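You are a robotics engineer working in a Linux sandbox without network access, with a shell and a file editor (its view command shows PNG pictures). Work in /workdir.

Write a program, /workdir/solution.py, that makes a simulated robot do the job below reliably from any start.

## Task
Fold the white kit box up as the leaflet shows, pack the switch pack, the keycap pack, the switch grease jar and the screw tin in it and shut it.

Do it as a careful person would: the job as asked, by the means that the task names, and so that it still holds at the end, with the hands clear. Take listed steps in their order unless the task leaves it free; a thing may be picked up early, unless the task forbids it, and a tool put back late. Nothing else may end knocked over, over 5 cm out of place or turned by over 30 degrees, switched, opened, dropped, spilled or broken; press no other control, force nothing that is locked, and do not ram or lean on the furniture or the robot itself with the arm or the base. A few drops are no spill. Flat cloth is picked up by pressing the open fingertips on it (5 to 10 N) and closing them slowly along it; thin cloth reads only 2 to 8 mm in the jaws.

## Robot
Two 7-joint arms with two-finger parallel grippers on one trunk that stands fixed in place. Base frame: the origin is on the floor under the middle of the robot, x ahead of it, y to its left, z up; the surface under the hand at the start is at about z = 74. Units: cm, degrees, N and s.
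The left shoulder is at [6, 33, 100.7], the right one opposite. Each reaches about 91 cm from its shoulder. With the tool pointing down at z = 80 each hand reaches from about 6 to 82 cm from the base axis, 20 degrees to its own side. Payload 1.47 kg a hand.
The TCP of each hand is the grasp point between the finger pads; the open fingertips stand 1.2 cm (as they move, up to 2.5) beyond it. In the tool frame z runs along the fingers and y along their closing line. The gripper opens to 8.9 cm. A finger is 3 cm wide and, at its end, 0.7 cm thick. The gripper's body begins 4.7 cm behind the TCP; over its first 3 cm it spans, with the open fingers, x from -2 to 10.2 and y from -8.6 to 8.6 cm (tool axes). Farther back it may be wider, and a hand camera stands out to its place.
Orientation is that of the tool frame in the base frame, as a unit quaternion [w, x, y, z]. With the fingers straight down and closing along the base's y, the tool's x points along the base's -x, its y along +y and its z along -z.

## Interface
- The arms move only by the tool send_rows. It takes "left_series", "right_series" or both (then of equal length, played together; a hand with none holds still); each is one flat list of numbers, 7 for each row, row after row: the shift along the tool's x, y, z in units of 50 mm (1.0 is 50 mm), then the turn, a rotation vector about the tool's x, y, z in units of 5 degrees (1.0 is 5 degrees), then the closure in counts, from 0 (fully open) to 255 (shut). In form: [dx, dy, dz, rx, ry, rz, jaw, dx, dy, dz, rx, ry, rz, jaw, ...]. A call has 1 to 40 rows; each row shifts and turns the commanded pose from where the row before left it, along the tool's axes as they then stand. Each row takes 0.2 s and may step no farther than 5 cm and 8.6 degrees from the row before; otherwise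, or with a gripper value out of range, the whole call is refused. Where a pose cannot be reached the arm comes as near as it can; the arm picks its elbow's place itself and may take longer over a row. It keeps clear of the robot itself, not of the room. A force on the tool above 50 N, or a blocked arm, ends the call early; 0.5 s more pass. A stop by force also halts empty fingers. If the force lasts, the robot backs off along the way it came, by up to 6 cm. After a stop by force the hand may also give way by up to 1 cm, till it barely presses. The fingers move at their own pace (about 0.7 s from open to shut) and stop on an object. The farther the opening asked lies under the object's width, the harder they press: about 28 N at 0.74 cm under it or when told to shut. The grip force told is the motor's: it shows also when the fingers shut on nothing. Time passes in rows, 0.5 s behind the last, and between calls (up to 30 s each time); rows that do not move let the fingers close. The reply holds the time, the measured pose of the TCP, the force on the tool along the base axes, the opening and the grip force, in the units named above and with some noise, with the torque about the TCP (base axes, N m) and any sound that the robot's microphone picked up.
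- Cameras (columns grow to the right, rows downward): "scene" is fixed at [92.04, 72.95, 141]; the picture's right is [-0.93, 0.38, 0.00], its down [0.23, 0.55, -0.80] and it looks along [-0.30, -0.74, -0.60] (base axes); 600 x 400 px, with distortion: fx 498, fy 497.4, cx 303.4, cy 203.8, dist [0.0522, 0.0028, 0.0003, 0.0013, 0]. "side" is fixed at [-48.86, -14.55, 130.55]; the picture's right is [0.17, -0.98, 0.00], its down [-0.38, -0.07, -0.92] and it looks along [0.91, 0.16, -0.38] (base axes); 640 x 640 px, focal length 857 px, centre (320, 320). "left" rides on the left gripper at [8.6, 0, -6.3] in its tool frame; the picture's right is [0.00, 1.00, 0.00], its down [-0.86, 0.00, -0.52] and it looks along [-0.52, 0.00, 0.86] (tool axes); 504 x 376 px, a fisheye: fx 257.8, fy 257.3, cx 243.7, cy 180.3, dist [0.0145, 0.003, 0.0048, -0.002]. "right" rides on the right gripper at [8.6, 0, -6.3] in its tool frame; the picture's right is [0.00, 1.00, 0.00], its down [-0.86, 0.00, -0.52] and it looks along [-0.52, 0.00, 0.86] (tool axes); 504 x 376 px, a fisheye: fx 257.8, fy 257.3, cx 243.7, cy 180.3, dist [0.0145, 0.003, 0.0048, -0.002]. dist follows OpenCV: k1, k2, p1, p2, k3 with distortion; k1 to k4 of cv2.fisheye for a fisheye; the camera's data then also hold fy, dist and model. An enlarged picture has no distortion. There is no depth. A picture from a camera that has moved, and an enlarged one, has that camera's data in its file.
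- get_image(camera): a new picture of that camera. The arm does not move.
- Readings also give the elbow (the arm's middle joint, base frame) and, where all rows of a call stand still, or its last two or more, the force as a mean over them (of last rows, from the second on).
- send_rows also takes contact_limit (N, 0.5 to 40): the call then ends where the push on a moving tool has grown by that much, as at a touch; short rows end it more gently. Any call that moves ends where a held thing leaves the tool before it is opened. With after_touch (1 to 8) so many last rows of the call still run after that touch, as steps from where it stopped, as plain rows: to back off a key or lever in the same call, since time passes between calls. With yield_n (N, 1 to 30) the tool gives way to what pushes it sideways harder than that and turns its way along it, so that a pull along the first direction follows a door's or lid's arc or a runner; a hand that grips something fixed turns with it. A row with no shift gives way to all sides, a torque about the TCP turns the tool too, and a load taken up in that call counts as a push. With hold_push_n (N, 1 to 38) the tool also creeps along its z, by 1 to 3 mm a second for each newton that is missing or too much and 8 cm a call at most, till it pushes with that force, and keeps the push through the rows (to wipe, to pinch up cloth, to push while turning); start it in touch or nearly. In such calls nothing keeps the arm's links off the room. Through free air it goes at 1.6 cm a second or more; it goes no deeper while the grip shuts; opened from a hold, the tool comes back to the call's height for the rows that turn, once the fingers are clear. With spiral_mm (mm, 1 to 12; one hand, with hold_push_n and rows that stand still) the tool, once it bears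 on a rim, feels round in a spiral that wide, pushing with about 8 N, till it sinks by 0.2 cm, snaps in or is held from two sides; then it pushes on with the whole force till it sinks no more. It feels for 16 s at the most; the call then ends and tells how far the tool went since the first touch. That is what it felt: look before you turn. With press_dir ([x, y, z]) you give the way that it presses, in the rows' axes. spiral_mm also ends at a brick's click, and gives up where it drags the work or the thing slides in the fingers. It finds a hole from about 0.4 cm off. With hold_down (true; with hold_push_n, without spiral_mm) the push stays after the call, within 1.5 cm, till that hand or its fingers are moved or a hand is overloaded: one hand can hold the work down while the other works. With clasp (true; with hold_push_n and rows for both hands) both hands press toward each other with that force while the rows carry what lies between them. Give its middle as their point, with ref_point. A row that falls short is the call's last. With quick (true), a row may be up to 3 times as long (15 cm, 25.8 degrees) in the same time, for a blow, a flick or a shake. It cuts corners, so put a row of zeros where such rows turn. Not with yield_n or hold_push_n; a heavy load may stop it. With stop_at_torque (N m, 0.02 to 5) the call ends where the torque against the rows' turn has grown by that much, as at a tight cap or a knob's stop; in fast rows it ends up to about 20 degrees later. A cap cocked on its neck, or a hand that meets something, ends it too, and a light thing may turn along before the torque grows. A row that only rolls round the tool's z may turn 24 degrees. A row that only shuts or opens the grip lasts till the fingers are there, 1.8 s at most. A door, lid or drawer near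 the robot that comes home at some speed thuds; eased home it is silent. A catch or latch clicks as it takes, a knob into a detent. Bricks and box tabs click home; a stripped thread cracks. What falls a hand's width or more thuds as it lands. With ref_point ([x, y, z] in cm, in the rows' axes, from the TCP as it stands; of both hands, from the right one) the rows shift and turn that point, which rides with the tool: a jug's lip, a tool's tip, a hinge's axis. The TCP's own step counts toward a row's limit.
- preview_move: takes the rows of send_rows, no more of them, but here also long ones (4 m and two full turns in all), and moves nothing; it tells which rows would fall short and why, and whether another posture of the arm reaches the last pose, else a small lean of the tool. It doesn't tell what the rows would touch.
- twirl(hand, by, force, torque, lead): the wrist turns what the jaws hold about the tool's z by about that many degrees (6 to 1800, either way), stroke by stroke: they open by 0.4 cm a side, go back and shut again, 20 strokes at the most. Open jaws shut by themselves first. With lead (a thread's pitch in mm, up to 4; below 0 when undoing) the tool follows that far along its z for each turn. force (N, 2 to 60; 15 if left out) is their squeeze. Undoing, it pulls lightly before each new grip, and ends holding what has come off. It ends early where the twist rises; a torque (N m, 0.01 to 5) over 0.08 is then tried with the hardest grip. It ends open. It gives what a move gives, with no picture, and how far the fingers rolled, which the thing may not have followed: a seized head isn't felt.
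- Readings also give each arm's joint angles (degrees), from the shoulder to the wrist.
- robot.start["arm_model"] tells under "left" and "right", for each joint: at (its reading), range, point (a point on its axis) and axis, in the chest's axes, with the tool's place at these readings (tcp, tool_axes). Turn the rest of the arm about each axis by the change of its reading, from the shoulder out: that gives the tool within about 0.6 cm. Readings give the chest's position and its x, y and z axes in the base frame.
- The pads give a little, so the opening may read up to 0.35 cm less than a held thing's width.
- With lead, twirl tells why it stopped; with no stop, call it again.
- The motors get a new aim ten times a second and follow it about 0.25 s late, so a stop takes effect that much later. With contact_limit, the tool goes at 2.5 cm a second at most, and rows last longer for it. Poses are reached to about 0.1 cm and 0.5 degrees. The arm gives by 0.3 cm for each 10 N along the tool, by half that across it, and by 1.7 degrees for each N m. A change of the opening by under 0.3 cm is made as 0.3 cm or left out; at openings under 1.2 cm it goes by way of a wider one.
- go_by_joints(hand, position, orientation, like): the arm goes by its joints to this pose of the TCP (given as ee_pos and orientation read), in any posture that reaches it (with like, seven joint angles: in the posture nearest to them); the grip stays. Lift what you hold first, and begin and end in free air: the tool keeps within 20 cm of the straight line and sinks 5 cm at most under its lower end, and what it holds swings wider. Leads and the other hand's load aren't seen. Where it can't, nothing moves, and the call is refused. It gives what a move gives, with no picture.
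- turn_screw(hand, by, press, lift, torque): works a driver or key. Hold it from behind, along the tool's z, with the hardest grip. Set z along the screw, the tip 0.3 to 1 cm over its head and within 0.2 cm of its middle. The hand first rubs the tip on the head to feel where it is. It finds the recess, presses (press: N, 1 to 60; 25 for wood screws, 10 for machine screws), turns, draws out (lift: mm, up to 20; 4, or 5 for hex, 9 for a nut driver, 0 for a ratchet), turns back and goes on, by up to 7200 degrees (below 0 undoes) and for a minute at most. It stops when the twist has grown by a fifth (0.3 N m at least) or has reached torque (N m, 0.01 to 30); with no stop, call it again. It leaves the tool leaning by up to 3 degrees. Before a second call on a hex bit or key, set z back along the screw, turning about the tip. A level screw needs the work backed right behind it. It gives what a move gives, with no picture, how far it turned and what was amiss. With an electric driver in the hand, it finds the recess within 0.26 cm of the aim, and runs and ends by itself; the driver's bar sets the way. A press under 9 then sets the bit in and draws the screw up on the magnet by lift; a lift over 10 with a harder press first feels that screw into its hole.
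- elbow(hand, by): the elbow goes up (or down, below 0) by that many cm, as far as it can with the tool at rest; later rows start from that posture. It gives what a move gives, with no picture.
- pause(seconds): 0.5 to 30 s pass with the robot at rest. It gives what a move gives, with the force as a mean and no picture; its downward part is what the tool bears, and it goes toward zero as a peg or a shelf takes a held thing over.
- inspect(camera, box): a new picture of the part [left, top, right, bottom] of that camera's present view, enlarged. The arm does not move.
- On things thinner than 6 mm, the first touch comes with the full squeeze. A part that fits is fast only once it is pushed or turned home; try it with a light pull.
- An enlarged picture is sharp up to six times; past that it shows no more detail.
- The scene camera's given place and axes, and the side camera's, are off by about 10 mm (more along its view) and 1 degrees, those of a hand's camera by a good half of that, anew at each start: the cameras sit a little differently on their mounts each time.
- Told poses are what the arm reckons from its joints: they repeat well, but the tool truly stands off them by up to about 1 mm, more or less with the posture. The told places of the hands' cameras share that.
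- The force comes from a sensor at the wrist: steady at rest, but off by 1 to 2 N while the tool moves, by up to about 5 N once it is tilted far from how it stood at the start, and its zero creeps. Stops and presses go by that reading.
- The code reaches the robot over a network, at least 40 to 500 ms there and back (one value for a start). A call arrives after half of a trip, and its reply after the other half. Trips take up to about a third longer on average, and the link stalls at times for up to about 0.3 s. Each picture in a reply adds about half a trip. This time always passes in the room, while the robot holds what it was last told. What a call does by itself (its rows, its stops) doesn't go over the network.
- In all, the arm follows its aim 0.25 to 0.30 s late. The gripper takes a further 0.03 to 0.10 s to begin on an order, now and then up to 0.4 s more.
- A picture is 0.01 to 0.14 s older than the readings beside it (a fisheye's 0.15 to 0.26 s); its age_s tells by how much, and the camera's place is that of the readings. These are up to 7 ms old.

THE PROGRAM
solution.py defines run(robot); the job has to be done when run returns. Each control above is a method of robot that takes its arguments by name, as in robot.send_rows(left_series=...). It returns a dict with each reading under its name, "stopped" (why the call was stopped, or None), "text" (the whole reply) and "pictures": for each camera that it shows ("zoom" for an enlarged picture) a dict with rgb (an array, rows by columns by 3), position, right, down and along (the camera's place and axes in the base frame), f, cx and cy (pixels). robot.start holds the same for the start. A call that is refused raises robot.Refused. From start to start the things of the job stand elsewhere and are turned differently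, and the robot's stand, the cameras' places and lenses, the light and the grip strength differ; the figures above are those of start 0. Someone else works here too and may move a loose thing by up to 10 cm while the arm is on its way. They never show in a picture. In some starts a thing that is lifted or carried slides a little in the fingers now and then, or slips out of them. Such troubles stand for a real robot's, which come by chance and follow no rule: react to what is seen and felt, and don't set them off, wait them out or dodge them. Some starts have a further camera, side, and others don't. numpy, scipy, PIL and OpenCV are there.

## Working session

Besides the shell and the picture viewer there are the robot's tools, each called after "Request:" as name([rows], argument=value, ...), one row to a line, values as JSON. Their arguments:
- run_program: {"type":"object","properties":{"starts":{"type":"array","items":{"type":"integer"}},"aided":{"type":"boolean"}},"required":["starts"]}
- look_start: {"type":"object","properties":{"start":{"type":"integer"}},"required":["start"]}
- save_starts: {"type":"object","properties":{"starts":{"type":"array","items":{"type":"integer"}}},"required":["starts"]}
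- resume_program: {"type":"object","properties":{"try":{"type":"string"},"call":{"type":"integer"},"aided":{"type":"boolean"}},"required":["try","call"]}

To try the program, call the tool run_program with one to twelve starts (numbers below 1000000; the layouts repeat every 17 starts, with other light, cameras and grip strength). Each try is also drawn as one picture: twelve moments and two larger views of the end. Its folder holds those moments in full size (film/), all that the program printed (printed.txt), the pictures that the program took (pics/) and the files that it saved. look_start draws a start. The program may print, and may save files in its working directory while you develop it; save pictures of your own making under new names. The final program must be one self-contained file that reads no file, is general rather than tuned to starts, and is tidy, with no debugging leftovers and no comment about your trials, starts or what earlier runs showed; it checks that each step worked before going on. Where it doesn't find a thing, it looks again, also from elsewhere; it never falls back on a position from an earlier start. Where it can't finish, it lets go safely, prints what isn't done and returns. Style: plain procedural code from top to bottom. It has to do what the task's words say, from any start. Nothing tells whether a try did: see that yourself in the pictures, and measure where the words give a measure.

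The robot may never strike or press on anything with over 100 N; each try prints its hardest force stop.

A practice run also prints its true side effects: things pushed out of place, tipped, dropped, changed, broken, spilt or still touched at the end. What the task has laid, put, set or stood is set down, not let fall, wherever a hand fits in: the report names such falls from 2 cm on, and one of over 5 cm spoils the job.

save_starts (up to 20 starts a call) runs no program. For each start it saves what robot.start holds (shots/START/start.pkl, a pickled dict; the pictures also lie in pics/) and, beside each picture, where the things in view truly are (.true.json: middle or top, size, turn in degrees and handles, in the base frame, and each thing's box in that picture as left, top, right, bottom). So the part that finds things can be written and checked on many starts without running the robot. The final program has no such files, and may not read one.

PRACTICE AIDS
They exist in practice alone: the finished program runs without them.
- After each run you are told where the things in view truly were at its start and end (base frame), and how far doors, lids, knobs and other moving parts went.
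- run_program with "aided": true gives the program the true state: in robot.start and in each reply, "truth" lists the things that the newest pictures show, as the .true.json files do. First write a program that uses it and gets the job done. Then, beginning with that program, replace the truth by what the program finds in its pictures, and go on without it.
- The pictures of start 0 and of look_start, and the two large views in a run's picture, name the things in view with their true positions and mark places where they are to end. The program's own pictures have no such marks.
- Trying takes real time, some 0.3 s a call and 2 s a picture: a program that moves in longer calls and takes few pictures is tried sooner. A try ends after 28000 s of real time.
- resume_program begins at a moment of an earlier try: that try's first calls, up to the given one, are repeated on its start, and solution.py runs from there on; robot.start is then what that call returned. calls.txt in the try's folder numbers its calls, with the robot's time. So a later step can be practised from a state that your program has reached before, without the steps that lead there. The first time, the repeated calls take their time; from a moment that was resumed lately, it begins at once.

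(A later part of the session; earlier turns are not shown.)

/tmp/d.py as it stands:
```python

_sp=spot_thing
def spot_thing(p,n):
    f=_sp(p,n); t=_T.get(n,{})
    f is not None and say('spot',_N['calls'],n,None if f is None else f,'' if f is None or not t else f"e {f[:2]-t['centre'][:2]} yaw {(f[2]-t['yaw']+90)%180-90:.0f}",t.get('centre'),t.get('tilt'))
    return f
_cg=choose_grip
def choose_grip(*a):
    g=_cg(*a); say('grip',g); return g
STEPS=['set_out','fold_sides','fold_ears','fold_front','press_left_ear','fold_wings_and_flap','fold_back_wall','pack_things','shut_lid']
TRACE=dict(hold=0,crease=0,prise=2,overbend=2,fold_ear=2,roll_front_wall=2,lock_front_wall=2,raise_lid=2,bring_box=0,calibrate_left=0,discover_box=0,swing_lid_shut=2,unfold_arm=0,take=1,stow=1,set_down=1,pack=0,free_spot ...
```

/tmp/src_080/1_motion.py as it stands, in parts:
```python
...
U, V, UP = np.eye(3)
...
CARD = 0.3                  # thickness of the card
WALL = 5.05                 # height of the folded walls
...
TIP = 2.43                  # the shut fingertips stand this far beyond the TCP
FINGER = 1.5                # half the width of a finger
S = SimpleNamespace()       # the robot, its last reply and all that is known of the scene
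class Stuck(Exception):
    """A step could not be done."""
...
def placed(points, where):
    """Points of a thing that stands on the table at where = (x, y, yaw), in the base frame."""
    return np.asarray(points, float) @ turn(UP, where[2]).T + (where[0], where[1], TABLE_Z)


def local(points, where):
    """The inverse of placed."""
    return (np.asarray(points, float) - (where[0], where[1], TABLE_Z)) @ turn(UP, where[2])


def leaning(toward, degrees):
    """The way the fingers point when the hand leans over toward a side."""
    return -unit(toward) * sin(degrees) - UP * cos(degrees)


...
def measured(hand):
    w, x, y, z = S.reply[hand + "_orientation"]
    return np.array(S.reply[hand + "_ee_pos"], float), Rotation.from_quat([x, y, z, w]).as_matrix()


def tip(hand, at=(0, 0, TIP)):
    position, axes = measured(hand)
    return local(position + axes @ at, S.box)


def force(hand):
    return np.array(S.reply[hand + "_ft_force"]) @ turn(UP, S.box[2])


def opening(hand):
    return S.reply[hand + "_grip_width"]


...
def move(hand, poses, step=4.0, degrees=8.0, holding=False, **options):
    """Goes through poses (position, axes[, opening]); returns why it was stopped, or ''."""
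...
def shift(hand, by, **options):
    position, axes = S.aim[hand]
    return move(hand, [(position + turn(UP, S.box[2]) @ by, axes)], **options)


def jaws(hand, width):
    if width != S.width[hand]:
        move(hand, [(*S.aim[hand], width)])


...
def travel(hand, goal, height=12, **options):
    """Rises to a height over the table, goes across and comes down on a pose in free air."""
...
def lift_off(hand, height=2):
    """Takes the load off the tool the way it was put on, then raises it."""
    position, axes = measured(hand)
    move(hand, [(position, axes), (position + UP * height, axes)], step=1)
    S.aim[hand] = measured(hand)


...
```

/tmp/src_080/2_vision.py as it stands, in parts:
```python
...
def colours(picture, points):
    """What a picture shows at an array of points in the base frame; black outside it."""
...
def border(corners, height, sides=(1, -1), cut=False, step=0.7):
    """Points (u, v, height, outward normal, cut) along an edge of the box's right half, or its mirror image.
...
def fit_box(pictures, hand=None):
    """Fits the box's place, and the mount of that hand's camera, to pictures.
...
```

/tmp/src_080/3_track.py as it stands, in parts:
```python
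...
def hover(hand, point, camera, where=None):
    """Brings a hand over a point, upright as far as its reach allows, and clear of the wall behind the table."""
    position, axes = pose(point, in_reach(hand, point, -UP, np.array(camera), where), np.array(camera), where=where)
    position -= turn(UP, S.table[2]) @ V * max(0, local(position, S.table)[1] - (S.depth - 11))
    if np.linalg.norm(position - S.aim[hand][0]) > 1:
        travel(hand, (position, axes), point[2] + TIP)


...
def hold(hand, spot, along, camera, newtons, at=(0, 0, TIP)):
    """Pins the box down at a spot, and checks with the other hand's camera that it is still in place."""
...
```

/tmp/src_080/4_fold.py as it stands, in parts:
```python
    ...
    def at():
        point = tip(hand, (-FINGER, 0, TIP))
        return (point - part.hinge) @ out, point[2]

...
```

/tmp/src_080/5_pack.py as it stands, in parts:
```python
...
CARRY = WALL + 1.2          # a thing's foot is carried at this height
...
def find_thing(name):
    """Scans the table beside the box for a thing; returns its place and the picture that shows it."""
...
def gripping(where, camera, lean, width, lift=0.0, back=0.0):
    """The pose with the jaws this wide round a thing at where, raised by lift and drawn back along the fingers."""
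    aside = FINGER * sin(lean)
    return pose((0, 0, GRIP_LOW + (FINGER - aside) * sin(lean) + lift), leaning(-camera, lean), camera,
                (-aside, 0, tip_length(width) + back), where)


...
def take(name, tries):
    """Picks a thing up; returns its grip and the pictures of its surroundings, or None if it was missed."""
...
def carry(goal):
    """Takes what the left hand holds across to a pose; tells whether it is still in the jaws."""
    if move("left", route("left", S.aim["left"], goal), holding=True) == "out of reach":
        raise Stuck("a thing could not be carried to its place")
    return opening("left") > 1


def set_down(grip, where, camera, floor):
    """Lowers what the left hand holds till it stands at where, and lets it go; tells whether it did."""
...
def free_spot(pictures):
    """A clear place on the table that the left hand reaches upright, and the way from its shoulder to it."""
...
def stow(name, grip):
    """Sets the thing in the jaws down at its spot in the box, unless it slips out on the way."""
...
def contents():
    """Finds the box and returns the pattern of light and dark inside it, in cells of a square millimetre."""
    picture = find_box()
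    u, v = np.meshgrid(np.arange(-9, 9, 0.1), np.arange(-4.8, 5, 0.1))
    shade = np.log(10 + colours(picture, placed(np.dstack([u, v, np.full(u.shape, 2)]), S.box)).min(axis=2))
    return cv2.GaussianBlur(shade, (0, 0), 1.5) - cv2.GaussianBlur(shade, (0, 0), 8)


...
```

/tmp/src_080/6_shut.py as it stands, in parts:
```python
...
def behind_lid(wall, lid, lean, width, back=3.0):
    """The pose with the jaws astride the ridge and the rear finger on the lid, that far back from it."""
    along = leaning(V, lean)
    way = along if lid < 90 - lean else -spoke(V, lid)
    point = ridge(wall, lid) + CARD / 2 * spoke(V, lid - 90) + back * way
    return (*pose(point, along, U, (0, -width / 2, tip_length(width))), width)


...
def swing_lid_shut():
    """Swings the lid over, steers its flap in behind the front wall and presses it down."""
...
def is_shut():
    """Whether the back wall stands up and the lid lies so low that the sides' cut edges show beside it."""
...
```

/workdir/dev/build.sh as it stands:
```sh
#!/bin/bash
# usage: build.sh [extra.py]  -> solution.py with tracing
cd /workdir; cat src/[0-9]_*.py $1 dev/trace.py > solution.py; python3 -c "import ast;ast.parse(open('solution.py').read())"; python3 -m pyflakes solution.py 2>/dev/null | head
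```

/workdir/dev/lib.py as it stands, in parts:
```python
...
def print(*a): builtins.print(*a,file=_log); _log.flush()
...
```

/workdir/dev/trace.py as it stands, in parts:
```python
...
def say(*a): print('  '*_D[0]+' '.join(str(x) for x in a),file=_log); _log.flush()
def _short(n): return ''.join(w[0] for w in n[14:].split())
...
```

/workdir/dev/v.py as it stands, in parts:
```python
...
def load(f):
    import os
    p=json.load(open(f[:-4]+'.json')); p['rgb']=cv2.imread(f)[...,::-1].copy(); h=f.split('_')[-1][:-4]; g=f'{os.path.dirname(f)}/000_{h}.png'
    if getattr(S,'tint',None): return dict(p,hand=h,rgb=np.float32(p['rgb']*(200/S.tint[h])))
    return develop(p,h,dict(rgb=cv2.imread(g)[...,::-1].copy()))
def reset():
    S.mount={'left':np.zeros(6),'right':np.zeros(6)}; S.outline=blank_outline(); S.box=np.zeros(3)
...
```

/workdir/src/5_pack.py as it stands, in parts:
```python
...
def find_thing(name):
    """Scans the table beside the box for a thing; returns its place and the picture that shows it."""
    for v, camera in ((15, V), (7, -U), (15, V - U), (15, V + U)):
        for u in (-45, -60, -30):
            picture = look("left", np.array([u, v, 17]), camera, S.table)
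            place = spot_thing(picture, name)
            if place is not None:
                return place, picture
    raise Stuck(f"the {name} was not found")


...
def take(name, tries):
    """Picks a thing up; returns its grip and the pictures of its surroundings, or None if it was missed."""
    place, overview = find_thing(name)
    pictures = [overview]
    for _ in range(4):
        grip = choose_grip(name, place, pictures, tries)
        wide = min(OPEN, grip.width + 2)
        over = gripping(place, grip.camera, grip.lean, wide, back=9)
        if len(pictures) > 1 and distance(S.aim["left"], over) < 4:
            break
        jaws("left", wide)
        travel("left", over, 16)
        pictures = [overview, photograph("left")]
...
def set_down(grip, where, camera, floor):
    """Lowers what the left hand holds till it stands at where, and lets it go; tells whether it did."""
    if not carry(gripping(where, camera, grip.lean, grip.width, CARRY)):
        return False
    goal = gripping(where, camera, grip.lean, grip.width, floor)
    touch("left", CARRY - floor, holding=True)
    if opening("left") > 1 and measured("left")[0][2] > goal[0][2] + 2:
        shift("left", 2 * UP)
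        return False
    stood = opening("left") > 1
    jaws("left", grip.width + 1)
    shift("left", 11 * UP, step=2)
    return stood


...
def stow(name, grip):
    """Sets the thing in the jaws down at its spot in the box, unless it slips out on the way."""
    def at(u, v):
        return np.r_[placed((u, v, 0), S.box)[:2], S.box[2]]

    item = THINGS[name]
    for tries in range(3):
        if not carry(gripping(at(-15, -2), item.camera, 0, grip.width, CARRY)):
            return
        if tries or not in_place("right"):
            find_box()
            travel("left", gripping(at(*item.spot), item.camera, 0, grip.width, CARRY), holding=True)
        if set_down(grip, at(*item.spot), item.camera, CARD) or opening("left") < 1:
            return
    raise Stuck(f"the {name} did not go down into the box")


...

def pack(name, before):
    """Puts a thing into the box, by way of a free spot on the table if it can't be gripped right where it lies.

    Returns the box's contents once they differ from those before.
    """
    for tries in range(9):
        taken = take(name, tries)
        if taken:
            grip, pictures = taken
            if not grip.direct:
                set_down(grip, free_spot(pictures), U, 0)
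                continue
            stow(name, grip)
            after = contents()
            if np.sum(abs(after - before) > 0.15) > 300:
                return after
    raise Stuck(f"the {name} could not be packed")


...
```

View /workdir/dev/m.png

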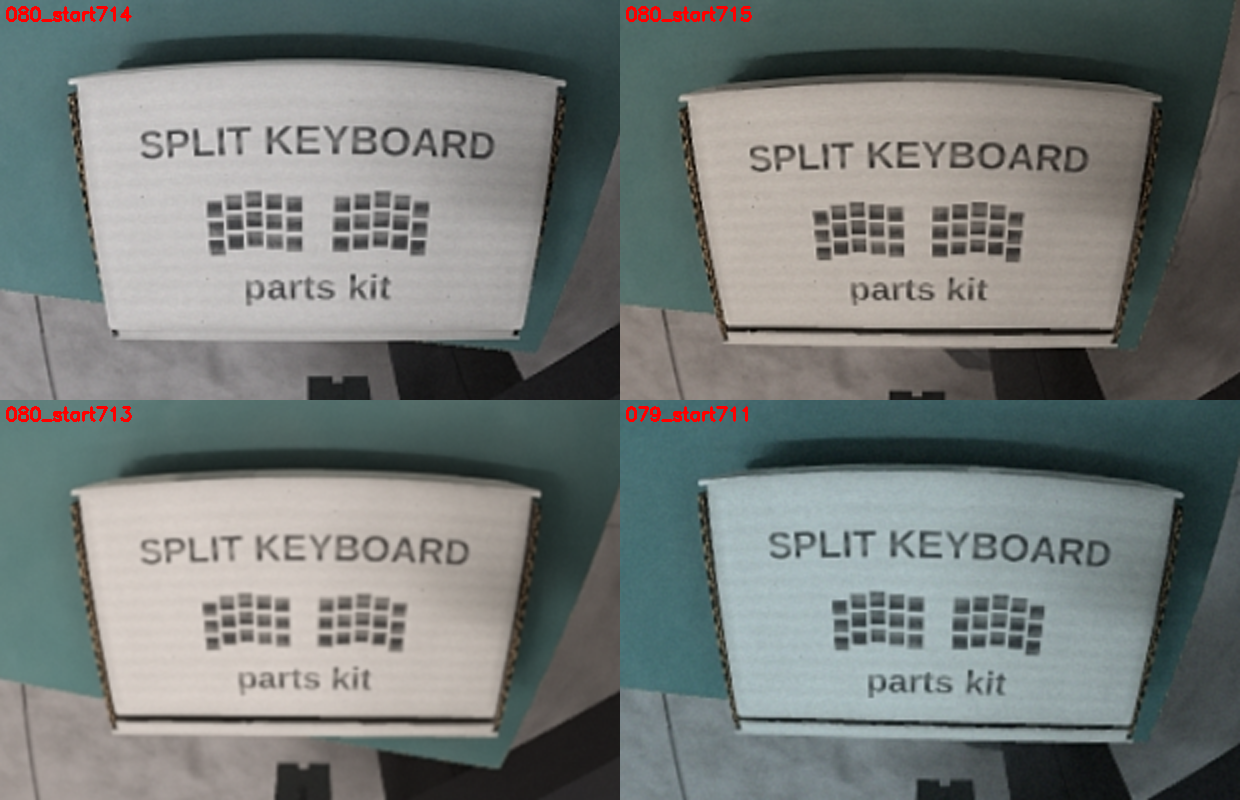

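```bash
cd /workdir && for r in 060_start4 064_start6 066_start4; do echo "#### $r"; grep -n '"flap": panel' runs/$r/solution.py | cut -c1-200; grep -A22 "^def swing_lid_shut" runs/$r/solution.py | grep -A8 "tuck = " | cut -c1-200; grep -A12 "{ swing_lid" runs/$r/log.txt | cut -c1-200 | head -14; done; r=runs/075_start114/log.txt; grep -A26 "{ crease right flap" $r | cut -c1-170
```

```text
#### 060_start4
680:          "flap": panel(np.array([0, 22.27, CARD / 2]), V, 3.93, 7, 24, 130, 70, 6)}
    tuck = ((90, 135, 72), (90, 135, 72), (88, 140, 78), (86, 145, 83), (84, 149, 87), (82, 153, 90),
            (82, 153, 90), (80, 157, 93), (79, 160, 95), (79, 163, 95), (79, 163, 95))
    for poses in ([behind_lid(wall, lid, lean, OPEN, back) for wall, lid, lean, back in swing],
                  [behind_lid(90, 135, 20, width) for width in span(OPEN, 4.8, 0.6)],
                  [astride(*angles) for angles in tuck],
                  [behind_lid(82, 165, -15, 4.2), behind_lid(84, 167, 0, 4.5), behind_lid(86, 170, 10, 4.5)]):
        move("right", poses, step=1, degrees=4)
    move("right", [behind_lid(88, a, 10, 4.5) for a in range(172, 186, 2)], step=0.4, contact_limit=10)
    lift_off("right", 8)
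{ swing_lid_shut  call 530 t 1036.7
  . 531 r 1 tip [20.09 18.94 16.96] F [-0.07 -0.49 -0.2 ] w 8.89 bw=16 rbe=90 l=20 rs=89 rlw=85 fw=90 lf=72 lbe=90 rfe=90 llw=88 ls=89 wt=80 lfe=90 iw=99
  . 532 r 13 tip [ 4.5  14.8  10.05] F [0.78 1.06 0.7 ] w 8.89 bw=14 rbe=90 l=21 rs=89 rlw=85 fw=90 lf=76 lbe=90 rfe=90 llw=88 ls=89 wt=80 lfe=90 iw=99
  . 533 r 31 tip [ 4.54 -4.2  11.34] F [-0.5  -0.49  1.5 ] w 8.89 bw=14 rbe=90 l=76 rs=89 rlw=85 fw=90 lf=104 lbe=90 rfe=90 llw=88 ls=89 wt=80 lfe=90 iw=99
  . 534 r 8 tip [ 4.45 -1.97 11.61] F [-0.21 -0.49 -0.4 ] w 4.8 bw=14 rbe=90 l=76 rs=89 rlw=85 fw=90 lf=104 lbe=90 rfe=90 llw=88 ls=89 wt=80 lfe=90 iw=99
  . 535 r 18 tip [ 4.48 -2.67  6.51] F [-0.07 -0.21 -0.1 ] w 3.92 bw=18 rbe=90 l=76 rs=89 rlw=85 fw=90 lf=104 lbe=90 rfe=90 llw=88 ls=89 wt=80 lfe=90 iw=99
  . 536 r 10 tip [ 4.54 -3.96  6.79] F [-0.35 -0.21 -0.1 ] w 4.51 bw=18 rbe=90 l=76 rs=89 rlw=85 fw=90 lf=104 lbe=90 rfe=90 llw=88 ls=89 wt=80 lfe=90 iw=99
  . 537 r 7 tip [ 4.47 -4.27  4.84] F [-0.   -0.14  0.  ] w 4.51 bw=18 rbe=90 l=76 rs=89 rlw=85 fw=90 lf=104 lbe=90 rfe=90 llw=88 ls=89 wt=80 lfe=90 iw=99
  . 538 r 9 tip [ 4.5  -4.33 12.8 ] F [-0.07 -0.07 -0.1 ] w 4.51 bw=18 rbe=90 l=76 rs=89 rlw=85 fw=90 lf=104 lbe=90 rfe=90 llw=88 ls=89 wt=80 lfe=90 iw=99
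} swing_lid_shut  ->  call 538 t 1063.4 bw=18 rbe=90 l=76 rs=89 rlw=85 fw=90 lf=104 lbe=90 rfe=90 llw=88 ls=89 wt=80 lfe=90 iw=99
{ is_shut  call 540 t 1067.9
  { unfold_arm left call 542 t 1076.3
  } unfold_arm left ->  call 543 t 1078.2 bw=18 rbe=90 l=36 rs=89 rlw=85 fw=90 lf=72 lbe=90 rfe=90 llw=88 ls=89 wt=80 lfe=90 iw=99
#### 064_start6
680:          "flap": panel(np.array([0, 22.27, CARD / 2]), V, 3.93, 7, 24, 130, 70, 6)}
    tuck = ((90, 135, 72), (90, 135, 72), (88, 140, 78), (86, 145, 83), (84, 149, 87), (82, 153, 90),
            (82, 153, 90), (80, 157, 93), (79, 160, 95), (79, 163, 95), (79, 163, 95))
    for poses in ([behind_lid(wall, lid, lean, OPEN, back) for wall, lid, lean, back in swing],
                  [behind_lid(90, 135, 20, width) for width in span(OPEN, 4.8, 0.6)],
                  [astride(*angles) for angles in tuck],
                  [behind_lid(82, 165, -15, 4.2), behind_lid(84, 167, 0, 4.5), behind_lid(86, 170, 10, 4.5)]):
        move("right", poses, step=1, degrees=4)
    move("right", [behind_lid(88, a, 10, 4.5) for a in range(172, 186, 2)], step=0.4, contact_limit=10)
    lift_off("right", 8)
{ swing_lid_shut  call 519 t 1017.7
  . 520 r 1 tip [20.09 18.79 17.  ] F [-0.21 -0.08  0.1 ] w 8.88 bw=33 fw=90 iw=98 lbe=90 lfe=90 llw~89 ls=90 lf~74 rbe~89 rfe=90 rlw=85 rs=89 wt=81
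  . 521 r 13 tip [ 4.54 16.45  7.48] F [-0.53  0.61  0.5 ] w 8.88 bw=33 fw=90 iw=98 lbe~90 lfe=90 llw~89 ls=89 lf=74 rbe=89 rfe~90 rlw=85 rs~89 wt=81
  . 522 r 37 tip [ 4.51 -4.18 11.32] F [-0.79  1.37  2.3 ] w 8.88 bw~33 fw=90 iw=98 lbe~90 lfe=90 llw=89 ls=89 l=42 lf=74 rbe~89 rfe=90 rlw=85 rs~89 wt=81
  . 523 r 8 tip [ 4.52 -1.91 11.71] F [-0.03  0.56  1.7 ] w 4.83 bw~33 fw=90 iw=98 lbe~90 lfe=90 llw=89 ls=89 l=42 lf=74 rbe~89 rfe=90 rlw=85 rs~89 wt=81
  . 524 r 18 tip [ 4.52 -2.61  6.52] F [-0.05 -1.56  1.9 ] w 4.0 bw~33 fw=90 iw=98 lbe~90 lfe=90 llw=89 ls~89 l=70 lf=116 rbe~89 rfe=90 rlw=87 rs=89 wt=81
  . 525 r 10 tip [ 4.51 -3.92  6.87] F [0.57 1.1  1.5 ] w 4.59 bw~33 fw=90 iw=98 lbe~90 lfe=90 llw=89 ls~89 l=79 lf=98 rbe~89 rfe=90 rlw=88 rs=89 wt=81
  . 526 r 7 tip [ 4.5  -4.17  4.95] F [1.43 1.01 6.3 ] w 4.64 bw~33 fw=90 iw=98 lbe~90 lfe=90 llw~89 ls=90 l=93 lf=87 rbe~89 rfe=90 rlw=88 rs=90 wt=81
  . 527 r 9 tip [ 4.57 -4.24 12.98] F [-0.39  0.61  0.3 ] w 4.59 bw~33 fw=90 iw=98 lbe~90 lfe=90 llw=89 ls=90 l=92 lf=87 rbe~89 rfe=90 rlw=88 rs~90 wt=81
} swing_lid_shut  ->  call 527 t 1045.2 bw~33 fw=90 iw=98 lbe~90 lfe=90 llw=89 ls=90 l=92 lf=87 rbe~89 rfe=90 rlw=88 rs~90 wt=81
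{ is_shut  call 530 t 1050.7
  angle 534 10.05 | bw=87 fw=90 iw=98 lbe=89 lfe=90 llw=89 ls~90 l=92 lf=88 rbe~89 rfe~90 rlw=88 rs~90 wt=81
  angle 534 9.95 | bw=87 fw=90 iw=98 lbe=89 lfe=90 llw=89 ls~90 l=92 lf=88 rbe~89 rfe~90 rlw=88 rs~90 wt=81
#### 066_start4
681:          "flap": panel(np.array([0, 22.27, CARD / 2]), V, 3.93, 7, 24, 120, 72, 8)}
    tuck = ((90, 135, 72), (90, 135, 72), (88, 140, 78), (86, 145, 83), (84, 149, 87), (82, 153, 90),
            (82, 153, 90), (80, 157, 93), (79, 160, 95), (79, 163, 95), (79, 163, 95))
    for poses in ([behind_lid(wall, lid, lean, OPEN, back) for wall, lid, lean, back in swing],
                  [behind_lid(90, 135, 20, width) for width in span(OPEN, 4.8, 0.6)],
                  [astride(*angles) for angles in tuck],
                  [behind_lid(82, 165, -15, 4.2), behind_lid(84, 167, 0, 4.5), behind_lid(86, 170, 10, 4.5)]):
        move("right", poses, step=1, degrees=4)
    move("right", [behind_lid(88, a, 10, 4.5) for a in range(172, 186, 2)], step=0.4, contact_limit=10)
    lift_off("right", 8)
{ swing_lid_shut  call 492 t 1000.5
  . 493 r 1 tip [20.23 19.02 16.99] F [-0.25 -0.62 -0.1 ] w 8.89 bw=34 fw=89 iw=98 lbe=89 lfe=90 llw~90 ls=89 lf~74 rbe~90 rfe=90 rlw=86 rs=89 wt=81
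  . 494 r 14 tip [ 4.52 16.17  8.05] F [-0.24 -0.48 -0.2 ] w 8.89 bw=34 fw=90 iw=98 lbe~89 lfe=90 llw~90 ls=89 lf=74 rbe=90 rfe~90 rlw=86 rs~89 wt=81
  . 495 r 37 tip [ 4.48 -4.07 11.34] F [-0.84  1.26  1.2 ] w 8.89 bw~34 fw=90 iw=98 lbe~89 lfe=90 llw=90 ls=89 l=42 lf=74 rbe~90 rfe=90 rlw=86 rs~89 wt=81
  . 496 r 8 tip [ 4.44 -1.81 11.68] F [0.09 0.35 1.3 ] w 4.8 bw~34 fw=90 iw=98 lbe~89 lfe=90 llw=90 ls=89 l=42 lf=74 rbe~90 rfe=90 rlw=86 rs~89 wt=81
  . 497 r 18 tip [ 4.47 -2.6   6.55] F [ 0.67 -1.81  1.9 ] w 4.07 bw~34 fw=90 iw=98 lbe~89 lfe=90 llw=90 ls~89 l=76 lf=107 rbe~90 rfe=90 rlw=87 rs=89 wt=81
  . 498 r 10 tip [ 4.41 -3.81  6.83] F [0.22 0.06 0.6 ] w 4.51 bw~34 fw=90 iw=98 lbe~89 lfe=90 llw=90 ls~89 l=80 lf=97 rbe~90 rfe=90 rlw=87 rs=89 wt=81
  . 499 r 7 tip [ 4.41 -4.04  4.96] F [1.13 0.99 6.2 ] w 4.51 bw~34 fw=90 iw=98 lbe~89 lfe=90 llw~90 ls=90 l=93 lf=87 rbe~90 rfe=90 rlw=88 rs=90 wt=81
  . 500 r 9 tip [ 4.45 -3.95 12.97] F [ 0.04 -0.5  -0.2 ] w 4.49 bw~34 fw=90 iw=98 lbe~89 lfe=90 llw=89 ls=90 l=92 lf=88 rbe~90 rfe=90 rlw=88 rs~90 wt=81
} swing_lid_shut  ->  call 500 t 1029.3 bw~34 fw=90 iw=98 lbe~89 lfe=90 llw=89 ls=90 l=92 lf=88 rbe~90 rfe=90 rlw=88 rs~90 wt=81
{ is_shut  call 502 t 1033.8
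  angle 505 9.95 | bw=87 fw=90 iw=98 lbe~89 lfe~90 llw=89 ls~90 l=92 lf=88 rbe=89 rfe=90 rlw=88 rs~90 wt=81
  angle 505 10.1 | bw=87 fw=90 iw=98 lbe~89 lfe~90 llw=89 ls~90 l=92 lf=88 rbe=89 rfe=90 rlw=88 rs~90 wt=81
{ crease right flap 0 call 332 t 621.0
  { prise right 0 call 332 t 621.0
    . 333 r 18 tip [ 0.12 28.41  9.02] F [-0.22 -0.04  0.  ] w 0.0 fw~90 iw=98 lbe=90 lfe~90 llw=91 ls=89 rbe=67 rfe~90 rlw=86 rs=89 wt~81
    . 334 r 1 tip [ 0.   28.44  8.94] F [-0.02 -0.14  0.  ] w 0.0 fw~90 iw=98 lbe=90 lfe~90 llw=91 ls=89 rbe=67 rfe~90 rlw=86 rs=89 wt~81
    . 335 r 1 tip [ 0.   28.44  8.94] F [-0.36 -0.02 -0.1 ] w 0.0 fw~90 iw=98 lbe=90 lfe~90 llw=91 ls=89 rbe=67 rfe~90 rlw=86 rs=89 wt~81
    . 337 r 3 tip [-0.08 28.54  3.17] F [-0.2  0.1  0.1] w 0.0 fw~90 iw=98 lbe=90 lfe~90 llw=91 ls=89 rbe=67 rfe~90 rlw=86 rs=89 wt~81
    . 338 r 5 tip [ 0.   28.42  0.93] F [-0.2  0.1  0. ] w 0.0 fw~90 iw=98 lbe=90 lfe~90 llw=91 ls=89 rbe=67 rfe~90 rlw=86 rs=89 wt~81
    . 339 r 11 tip [ 0.05 28.43  0.03] F [-0.34  0.12  0.  ] w 0.0 fw~90 iw=98 lbe=90 lfe~90 llw=91 ls=89 rbe=67 rfe~90 rlw=86 rs=89 wt~81
    . 340 r 2 tip [-0.01 28.47  0.01] F [ 0.14 -0.02  3.4 ] w 0.0 fw~90 iw=98 lbe=90 lfe~90 llw=91 ls=89 rbe=67 rfe~90 rlw=86 rs=89 wt~81
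    . 341 r 25 tip [-0.07 27.79  0.05] F [ 2.55 13.42  6.9 ] w 0.0 fw~90 iw=98 lbe=90 lfe~90 llw=91 ls=89 rbe=67 rfe~90 rlw=86 rs=89 wt~81
    . 342 r 17 tip [-0.08 26.57  2.96] F [ 0.99 14.87  8.7 ] w 0.0 fw~90 iw=98 lbe=90 lfe~90 llw=91 ls=89 lf=47 rbe=67 rfe~90 rlw=86 rs=89 wt~81
    . 343 r 5 tip [-0.06 28.62  1.38] F [-0.12  0.16  0.  ] w 0.0 fw~90 iw=98 lbe=90 lfe~90 llw=91 ls=89 lf=20 rbe=67 rfe~90 rlw=86 rs=89 wt~81
  } prise right 0 -> True call 343 t 644.5 fw~90 iw=98 lbe=90 lfe~90 llw=91 ls=89 lf=20 rbe=67 rfe~90 rlw=86 rs=89 wt~81
  { overbend right call 343 t 644.5
    . 344 r 1 tip [-0.04 28.71  0.35] F [-0.18  0.24  0.  ] w 0.0 fw~90 iw=98 lbe=90 lfe~90 llw=91 ls=89 lf=20 rbe=67 rfe~90 rlw=86 rs=89 wt~81
    . 345 r 23 tip [-0.07 22.16  2.43] F [-0.26  4.4   0.6 ] w 0.0 fw~90 iw=98 lbe=90 lfe~90 llw=91 ls=89 lf=128 rbe=67 rfe~90 rlw=86 rs=89 wt~81
    . 347 r 6 tip [-0.02 25.9   2.25] F [0.02 0.14 0.  ] w 0.0 fw~90 iw=98 lbe=90 lfe~90 llw=91 ls=89 lf=76 rbe=67 rfe~90 rlw=86 rs=89 wt~81
  } overbend right ->  call 347 t 660.0 fw~90 iw=98 lbe=90 lfe~90 llw=91 ls=89 lf=76 rbe=67 rfe~90 rlw=86 rs=89 wt~81
  angle 350 77 | fw~90 iw=98 lbe=90 lfe~90 llw=91 ls=89 lf=76 rbe=67 rfe~90 rlw=86 rs=89 wt~81
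} crease right flap 0 -> True call 350 t 663.0 fw~90 iw=98 lbe=90 lfe~90 llw=91 ls=89 lf=76 rbe=67 rfe~90 rlw=86 rs=89 wt~81
=== STEP 6 fold_back_wall call 354 t 670.3
{ hold left 28 call 354 t 670.3
  fit 360 [[21, 0], [31, 39]] [  40.91   -7.78 -126.55] err(-0.04,0.08,-0.4)
  bear left tip [-4.59  0.12  0.62] F [ 1.91  1.79 23.7 ] q [41.3, 24.8, 0.4, 122.7, 29.2, 26.6, 68.8]
  fit 366 [[27, 0]] [  40.93   -7.75 -126.86] err(-0.01,0.08,-0.1)
} hold left 28 ->  call 366 t 688.9 fw=90 iw=98 lbe=90 lfe=90 llw~91 ls=89 lf~76 rbe=67 rfe=90 rlw~86 rs=89 wt=81
{ fold_ear right right back ear 0 60 170 80 call 366 t 688.9
```

```bash
cd /workdir && cat > /tmp/c2.py <<'E'
exec(open('/workdir/dev/v.py').read())
BOX={'079_start700':(40.1,-14.9,-130),'079_start701':(34.8,-6.8,-133),'079_start702':(45.5,-15,-135),'079_start703':(37.3,-11.5,-139),'079_start704':(38.6,-9.3,-130),'079_start705':(40.7,-19.4,-140),'079_start706':(44.5,-10.5,-130),'079_start707':(45.3,-9.5,-129),'079_start708':(37.5,-4.9,-126),'079_start709':(40.6,-6.6,-130),'079_start710':(39.3,-15.4,-124),'079_start711':(44.5,-10.4,-130),
'080_start712':(45.6,-9.4,-129),'080_start713':(38.8,-3.6,-123),'080_start714':(42,-6.4,-127),'080_start715':(48.4,-14.1,-130),'080_start716':(45.5,-9.6,-129),'080_start2050':(44.7,-10.4,-130),'080_start3011':(45.7,-9.6,-130),'080_start4122':(40.8,-19.3,-140)}
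def cont(p,box):
    u, v = np.meshgrid(np.arange(-9, 9, 0.1), np.arange(-4.8, 5, 0.1))
    shade = np.log(10 + colours(p, placed(np.dstack([u, v, np.full(u.shape, 2)]), box)).min(axis=2))
    return cv2.GaussianBlur(shade, (0, 0), 1.5) - cv2.GaussianBlur(shade, (0, 0), 8)
def m(b,a,k,t):
    near=np.ones((k,k)); return int(np.sum((a>cv2.dilate(b,near)+t)|(a<cv2.erode(b,near)-t)))
V_=[(1,.15),(5,.1),(5,.15),(7,.1)]
real=[];null=[]
for run,box in BOX.items():
    reset(); S.box=np.array(box,float)
    S.outline={"front":border([(0, -6.31), (10.35, -6.31), (10.35, 5.9)], WALL),"rim":border([(10.2, -5.8), (10.2, 5.4)], WALL - 0.1, cut=True)}
    for s in (1,-1): S.outline[s]=border([(10, 5.68), (6.8, 5.68)], WALL - 0.25, [s], True, 0.25)
    fs=sorted(glob.glob(f'/workdir/runs/{run}/pics/*_left.png'),key=lambda f:int(f.split('/')[-1].split('_')[0]))
    ps=[f for f in fs if int(f.split('/')[-1].split('_')[0])>380 and np.linalg.norm(local(json.load(open(f[:-4]+'.json'))['position'],S.box)-(0,6.6,25.7))<1.3]
    ps=[load(f) for f in ps]; fit_box(ps[:1],'left'); cs=[]
    for p in ps:
        fit_box([p]); c=cont(p,S.box); cs.append(c)
        for d in ((.15,0,0),(0,.15,0),(.2,.2,.5),(-.25,.1,-1)):
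            null.append([m(c,cont(p,S.box+d),*v) for v in V_])
    print(run,[[m(a,b,*v) for v in V_] for a,b in zip(cs,cs[1:])])
null=np.array(null).reshape(-1,4,4); print('null max',null.max(axis=0))
E
python /tmp/c2.py
```

```text
079_start700 [[2666, 3350, 2504, 3272], [2550, 2939, 1969, 2782], [1003, 1110, 948, 1082], [901, 1217, 739, 1125], [0, 0, 0, 0]]
079_start701 [[2645, 3252, 2413, 3164], [2560, 2693, 1904, 2470], [1012, 1130, 948, 1091], [1295, 1300, 800, 1171], [0, 0, 0, 0]]
079_start702 [[2506, 3282, 2270, 3171], [2558, 2902, 2024, 2739], [971, 1080, 890, 1046], [842, 1155, 683, 1076], [0, 0, 0, 0]]
079_start703 [[2576, 3325, 2318, 3197], [2265, 2613, 1765, 2280], [979, 1076, 884, 1023], [838, 1108, 579, 999], [0, 0, 0, 0]]
079_start704 [[2843, 3423, 2634, 3341], [2613, 3091, 2259, 2934], [976, 1123, 919, 1100], [972, 1200, 760, 1124], [34, 24, 17, 24]]
079_start705 [[2774, 3306, 2519, 3206], [2813, 2984, 2224, 2824], [1176, 1173, 953, 1085], [1105, 1184, 793, 1100], [0, 0, 0, 0]]
079_start706 [[2745, 3464, 2520, 3367], [2520, 2942, 2081, 2708], [1026, 1124, 900, 1084], [912, 1198, 705, 1106], [0, 0, 0, 0]]
079_start707 [[2720, 3440, 2482, 3326], [2845, 3157, 2162, 2941], [1052, 1166, 974, 1128], [1040, 1272, 795, 1138], [0, 0, 0, 0]]
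079_start708 [[2826, 3473, 2655, 3402], [2895, 3268, 2339, 3175], [974, 1138, 936, 1112], [1109, 1259, 834, 1183], [0, 0, 0, 0]]
079_start709 [[2519, 3334, 2258, 3253], [2509, 3002, 2151, 2874], [1127, 1151, 922, 1094], [1065, 1277, 830, 1177], [0, 0, 0, 0]]
079_start710 [[2489, 2802, 2306, 2699], [2675, 2685, 2101, 2559], [1069, 1136, 968, 1098], [1027, 1242, 765, 1142], [0, 0, 0, 0]]
079_start711 [[2639, 3410, 2467, 3306], [2758, 3061, 2236, 2893], [1104, 1210, 993, 1183], [1237, 1279, 867, 1190], [0, 0, 0, 0]]
080_start712 [[2827, 3506, 2676, 3415], [2928, 3194, 2248, 3035], [1128, 1227, 974, 1170]]
080_start713 [[2567, 3307, 2378, 3253], [2776, 3151, 2315, 3057], [915, 1052, 849, 1034], [1068, 1213, 792, 1111], [0, 0, 0, 0]]
080_start714 [[2658, 3370, 2498, 3275], [0, 5, 0, 3], [2648, 2942, 2059, 2706], [1060, 1132, 929, 1100], [1360, 1341, 879, 1183], [0, 0, 0, 0]]
080_start715 [[2926, 3494, 2737, 3414], [2981, 3262, 2264, 3109], [1175, 1224, 1023, 1196], [1071, 1290, 844, 1191], [0, 0, 0, 0]]
080_start716 [[2838, 3464, 2644, 3378], [2641, 3061, 2055, 2851], [1176, 1208, 987, 1148], [1245, 1355, 806, 1183], [0, 0, 0, 0]]
080_start2050 [[2642, 3323, 2486, 3258], [2678, 3205, 2228, 3086], [993, 1069, 893, 1054], [857, 1088, 688, 990], [0, 0, 0, 0]]
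080_start3011 [[2860, 3456, 2647, 3371], [2759, 3077, 2100, 2923], [1253, 1231, 1021, 1155], [1019, 1250, 769, 1135], [0, 0, 0, 0]]
080_start4122 [[2389, 3227, 2173, 3138], [31, 0, 0, 0], [1032, 1086, 833, 1046], [846, 1125, 660, 1049], [0, 0, 0, 0]]
null max [[2055   13    3    9]
 [2040  179   48  166]
 [4545  886  408   16]
 [4878 1065  546  477]]
```

```bash
cd /workdir && ls src && python - <<'E'
import glob
def sub(old,new):
    hit=[f for f in sorted(glob.glob('src/[0-9]_*.py')) if old in open(f).read()]
    assert len(hit)==1,(old,hit)
    s=open(hit[0]).read(); assert s.count(old)==1; open(hit[0],'w').write(s.replace(old,new))
sub('''    """Scans the table beside the box for a thing; returns its place and the picture that shows it."""''',
    '''    """Scans the table beside the box for a thing; returns its place and the picture that shows it, or None."""''')
sub('''                return place, picture
    raise Stuck(f"the {name} was not found")
''','''                return place, picture
    return None
''')
sub('''    place, overview = find_thing(name)
    pictures = [overview]
''','''    found = find_thing(name)
    if not found:
        raise Stuck(f"the {name} was not found")
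    place, overview = found
    pictures = [overview]
''')
sub('''    if opening("left") > 1 and measured("left")[0][2] > goal[0][2] + 2:
        shift("left", 2 * UP)
        return False
    stood = opening("left") > 1
    jaws("left", grip.width + 1)
    shift("left", 11 * UP, step=2)
    return stood
''','''    if opening("left") < 1 or measured("left")[0][2] > goal[0][2] + 2:
        shift("left", 2 * UP)
        return False
    jaws("left", grip.width + 1)
    shift("left", 11 * UP, step=2)
    return True
''')
sub('''    """Sets the thing in the jaws down at its spot in the box, unless it slips out on the way."""''',
    '''    """Sets the thing in the jaws down at its spot in the box; returns False if it slips out on the way."""''')
sub('''        if not carry(gripping(at(-15, -2), item.camera, 0, grip.width, CARRY)):
            return
''','''        if opening("left") < 1 or not carry(gripping(at(-15, -2), item.camera, 0, grip.width, CARRY)):
            return False
''')
sub('''        if set_down(grip, at(*item.spot), item.camera, CARD) or opening("left") < 1:
            return
    raise Stuck''','''        if set_down(grip, at(*item.spot), item.camera, CARD):
            return True
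    raise Stuck''')
sub('''def pack(name, before):
    """Puts a thing into the box, by way of a free spot on the table if it can't be gripped right where it lies.

    Returns the box's contents once they differ from those before.
    """
    for tries in range(9):
        taken = take(name, tries)
        if taken:
            grip, pictures = taken
            if not grip.direct:
                set_down(grip, free_spot(pictures), U, 0)
                continue
            stow(name, grip)
            after = contents()
            if np.sum(abs(after - before) > 0.15) > 300:
                return after
''','''def gained(before, after):
    """Whether the box's contents show something new, beyond what a shift of a few millimetres explains."""
    near = np.ones((7, 7))
    return np.sum((after > cv2.dilate(before, near) + 0.1) | (after < cv2.erode(before, near) - 0.1)) > 600


def pack(name, before):
    """Puts a thing into the box, by way of a free spot on the table if it can't be gripped right where it lies.

    A thing that slips out is looked for on the table first. Returns the box's new contents.
    """
    for tries in range(9):
        grip, pictures = take(name, tries) or (None, None)
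        if grip and not grip.direct:
            set_down(grip, free_spot(pictures), U, 0)
        elif grip and (stow(name, grip) or not find_thing(name)):
            after = contents()
            if gained(before, after):
                return after
''')
E
cat > /tmp/d2.py <<'E'
exec(open('/tmp/d.py').read()) if False else None
E
cp /tmp/d.py /tmp/d2.py; cat >> /tmp/d2.py <<'E'
def _fine(tag):
    r=S.robot.get_image(camera='scene')
    say('FINE',tag,'t',S.reply['time_s'],' '.join(f"{_short(n)}={_T[n]['now']:.1f}" for n in sorted(_T) if 'now' in _T[n] and _short(n) in('l','lf','bw','fw','iw','wt','rlw','llw')),'tipL',tip('left'),'FL',force('left'),'tipR',tip('right'),'FR',force('right'))
def lid_test():
    hold("left", np.array([-7, -5.75, WALL]), leaning((-0.6, -1, 0), 30), -V, 18, (-FINGER, 0, TIP))
    _fine('held')
    swing_lid_shut(); _fine('swung')
    hover('right',*S.lookout['right']); _fine('hover')
    lift_off('left'); _fine('left off')
    is_shut(); _fine('looked')
    S.reply=S.robot.pause(seconds=30); _fine('30s')
    travel('right',behind_lid(86,165,10,4.5)); _fine('over')
    move("right", [behind_lid(88, a, 10, 4.5) for a in range(166, 186, 2)], step=0.4, contact_limit=10); _fine('pressed')
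    S.reply=S.robot.pause(seconds=8)
    lift_off('right',8); _fine('off')
    hover('right',*S.lookout['right']); is_shut(); _fine('looked')
    S.reply=S.robot.pause(seconds=30); _fine('30s')
STEPS[-1]='lid_test'
TRACE.update(gained=0,find_thing=0)
E
dev/build.sh /tmp/d2.py
```

```text
1_motion.py
2_vision.py
3_track.py
4_fold.py
5_pack.py
6_shut.py
7_run.py
```

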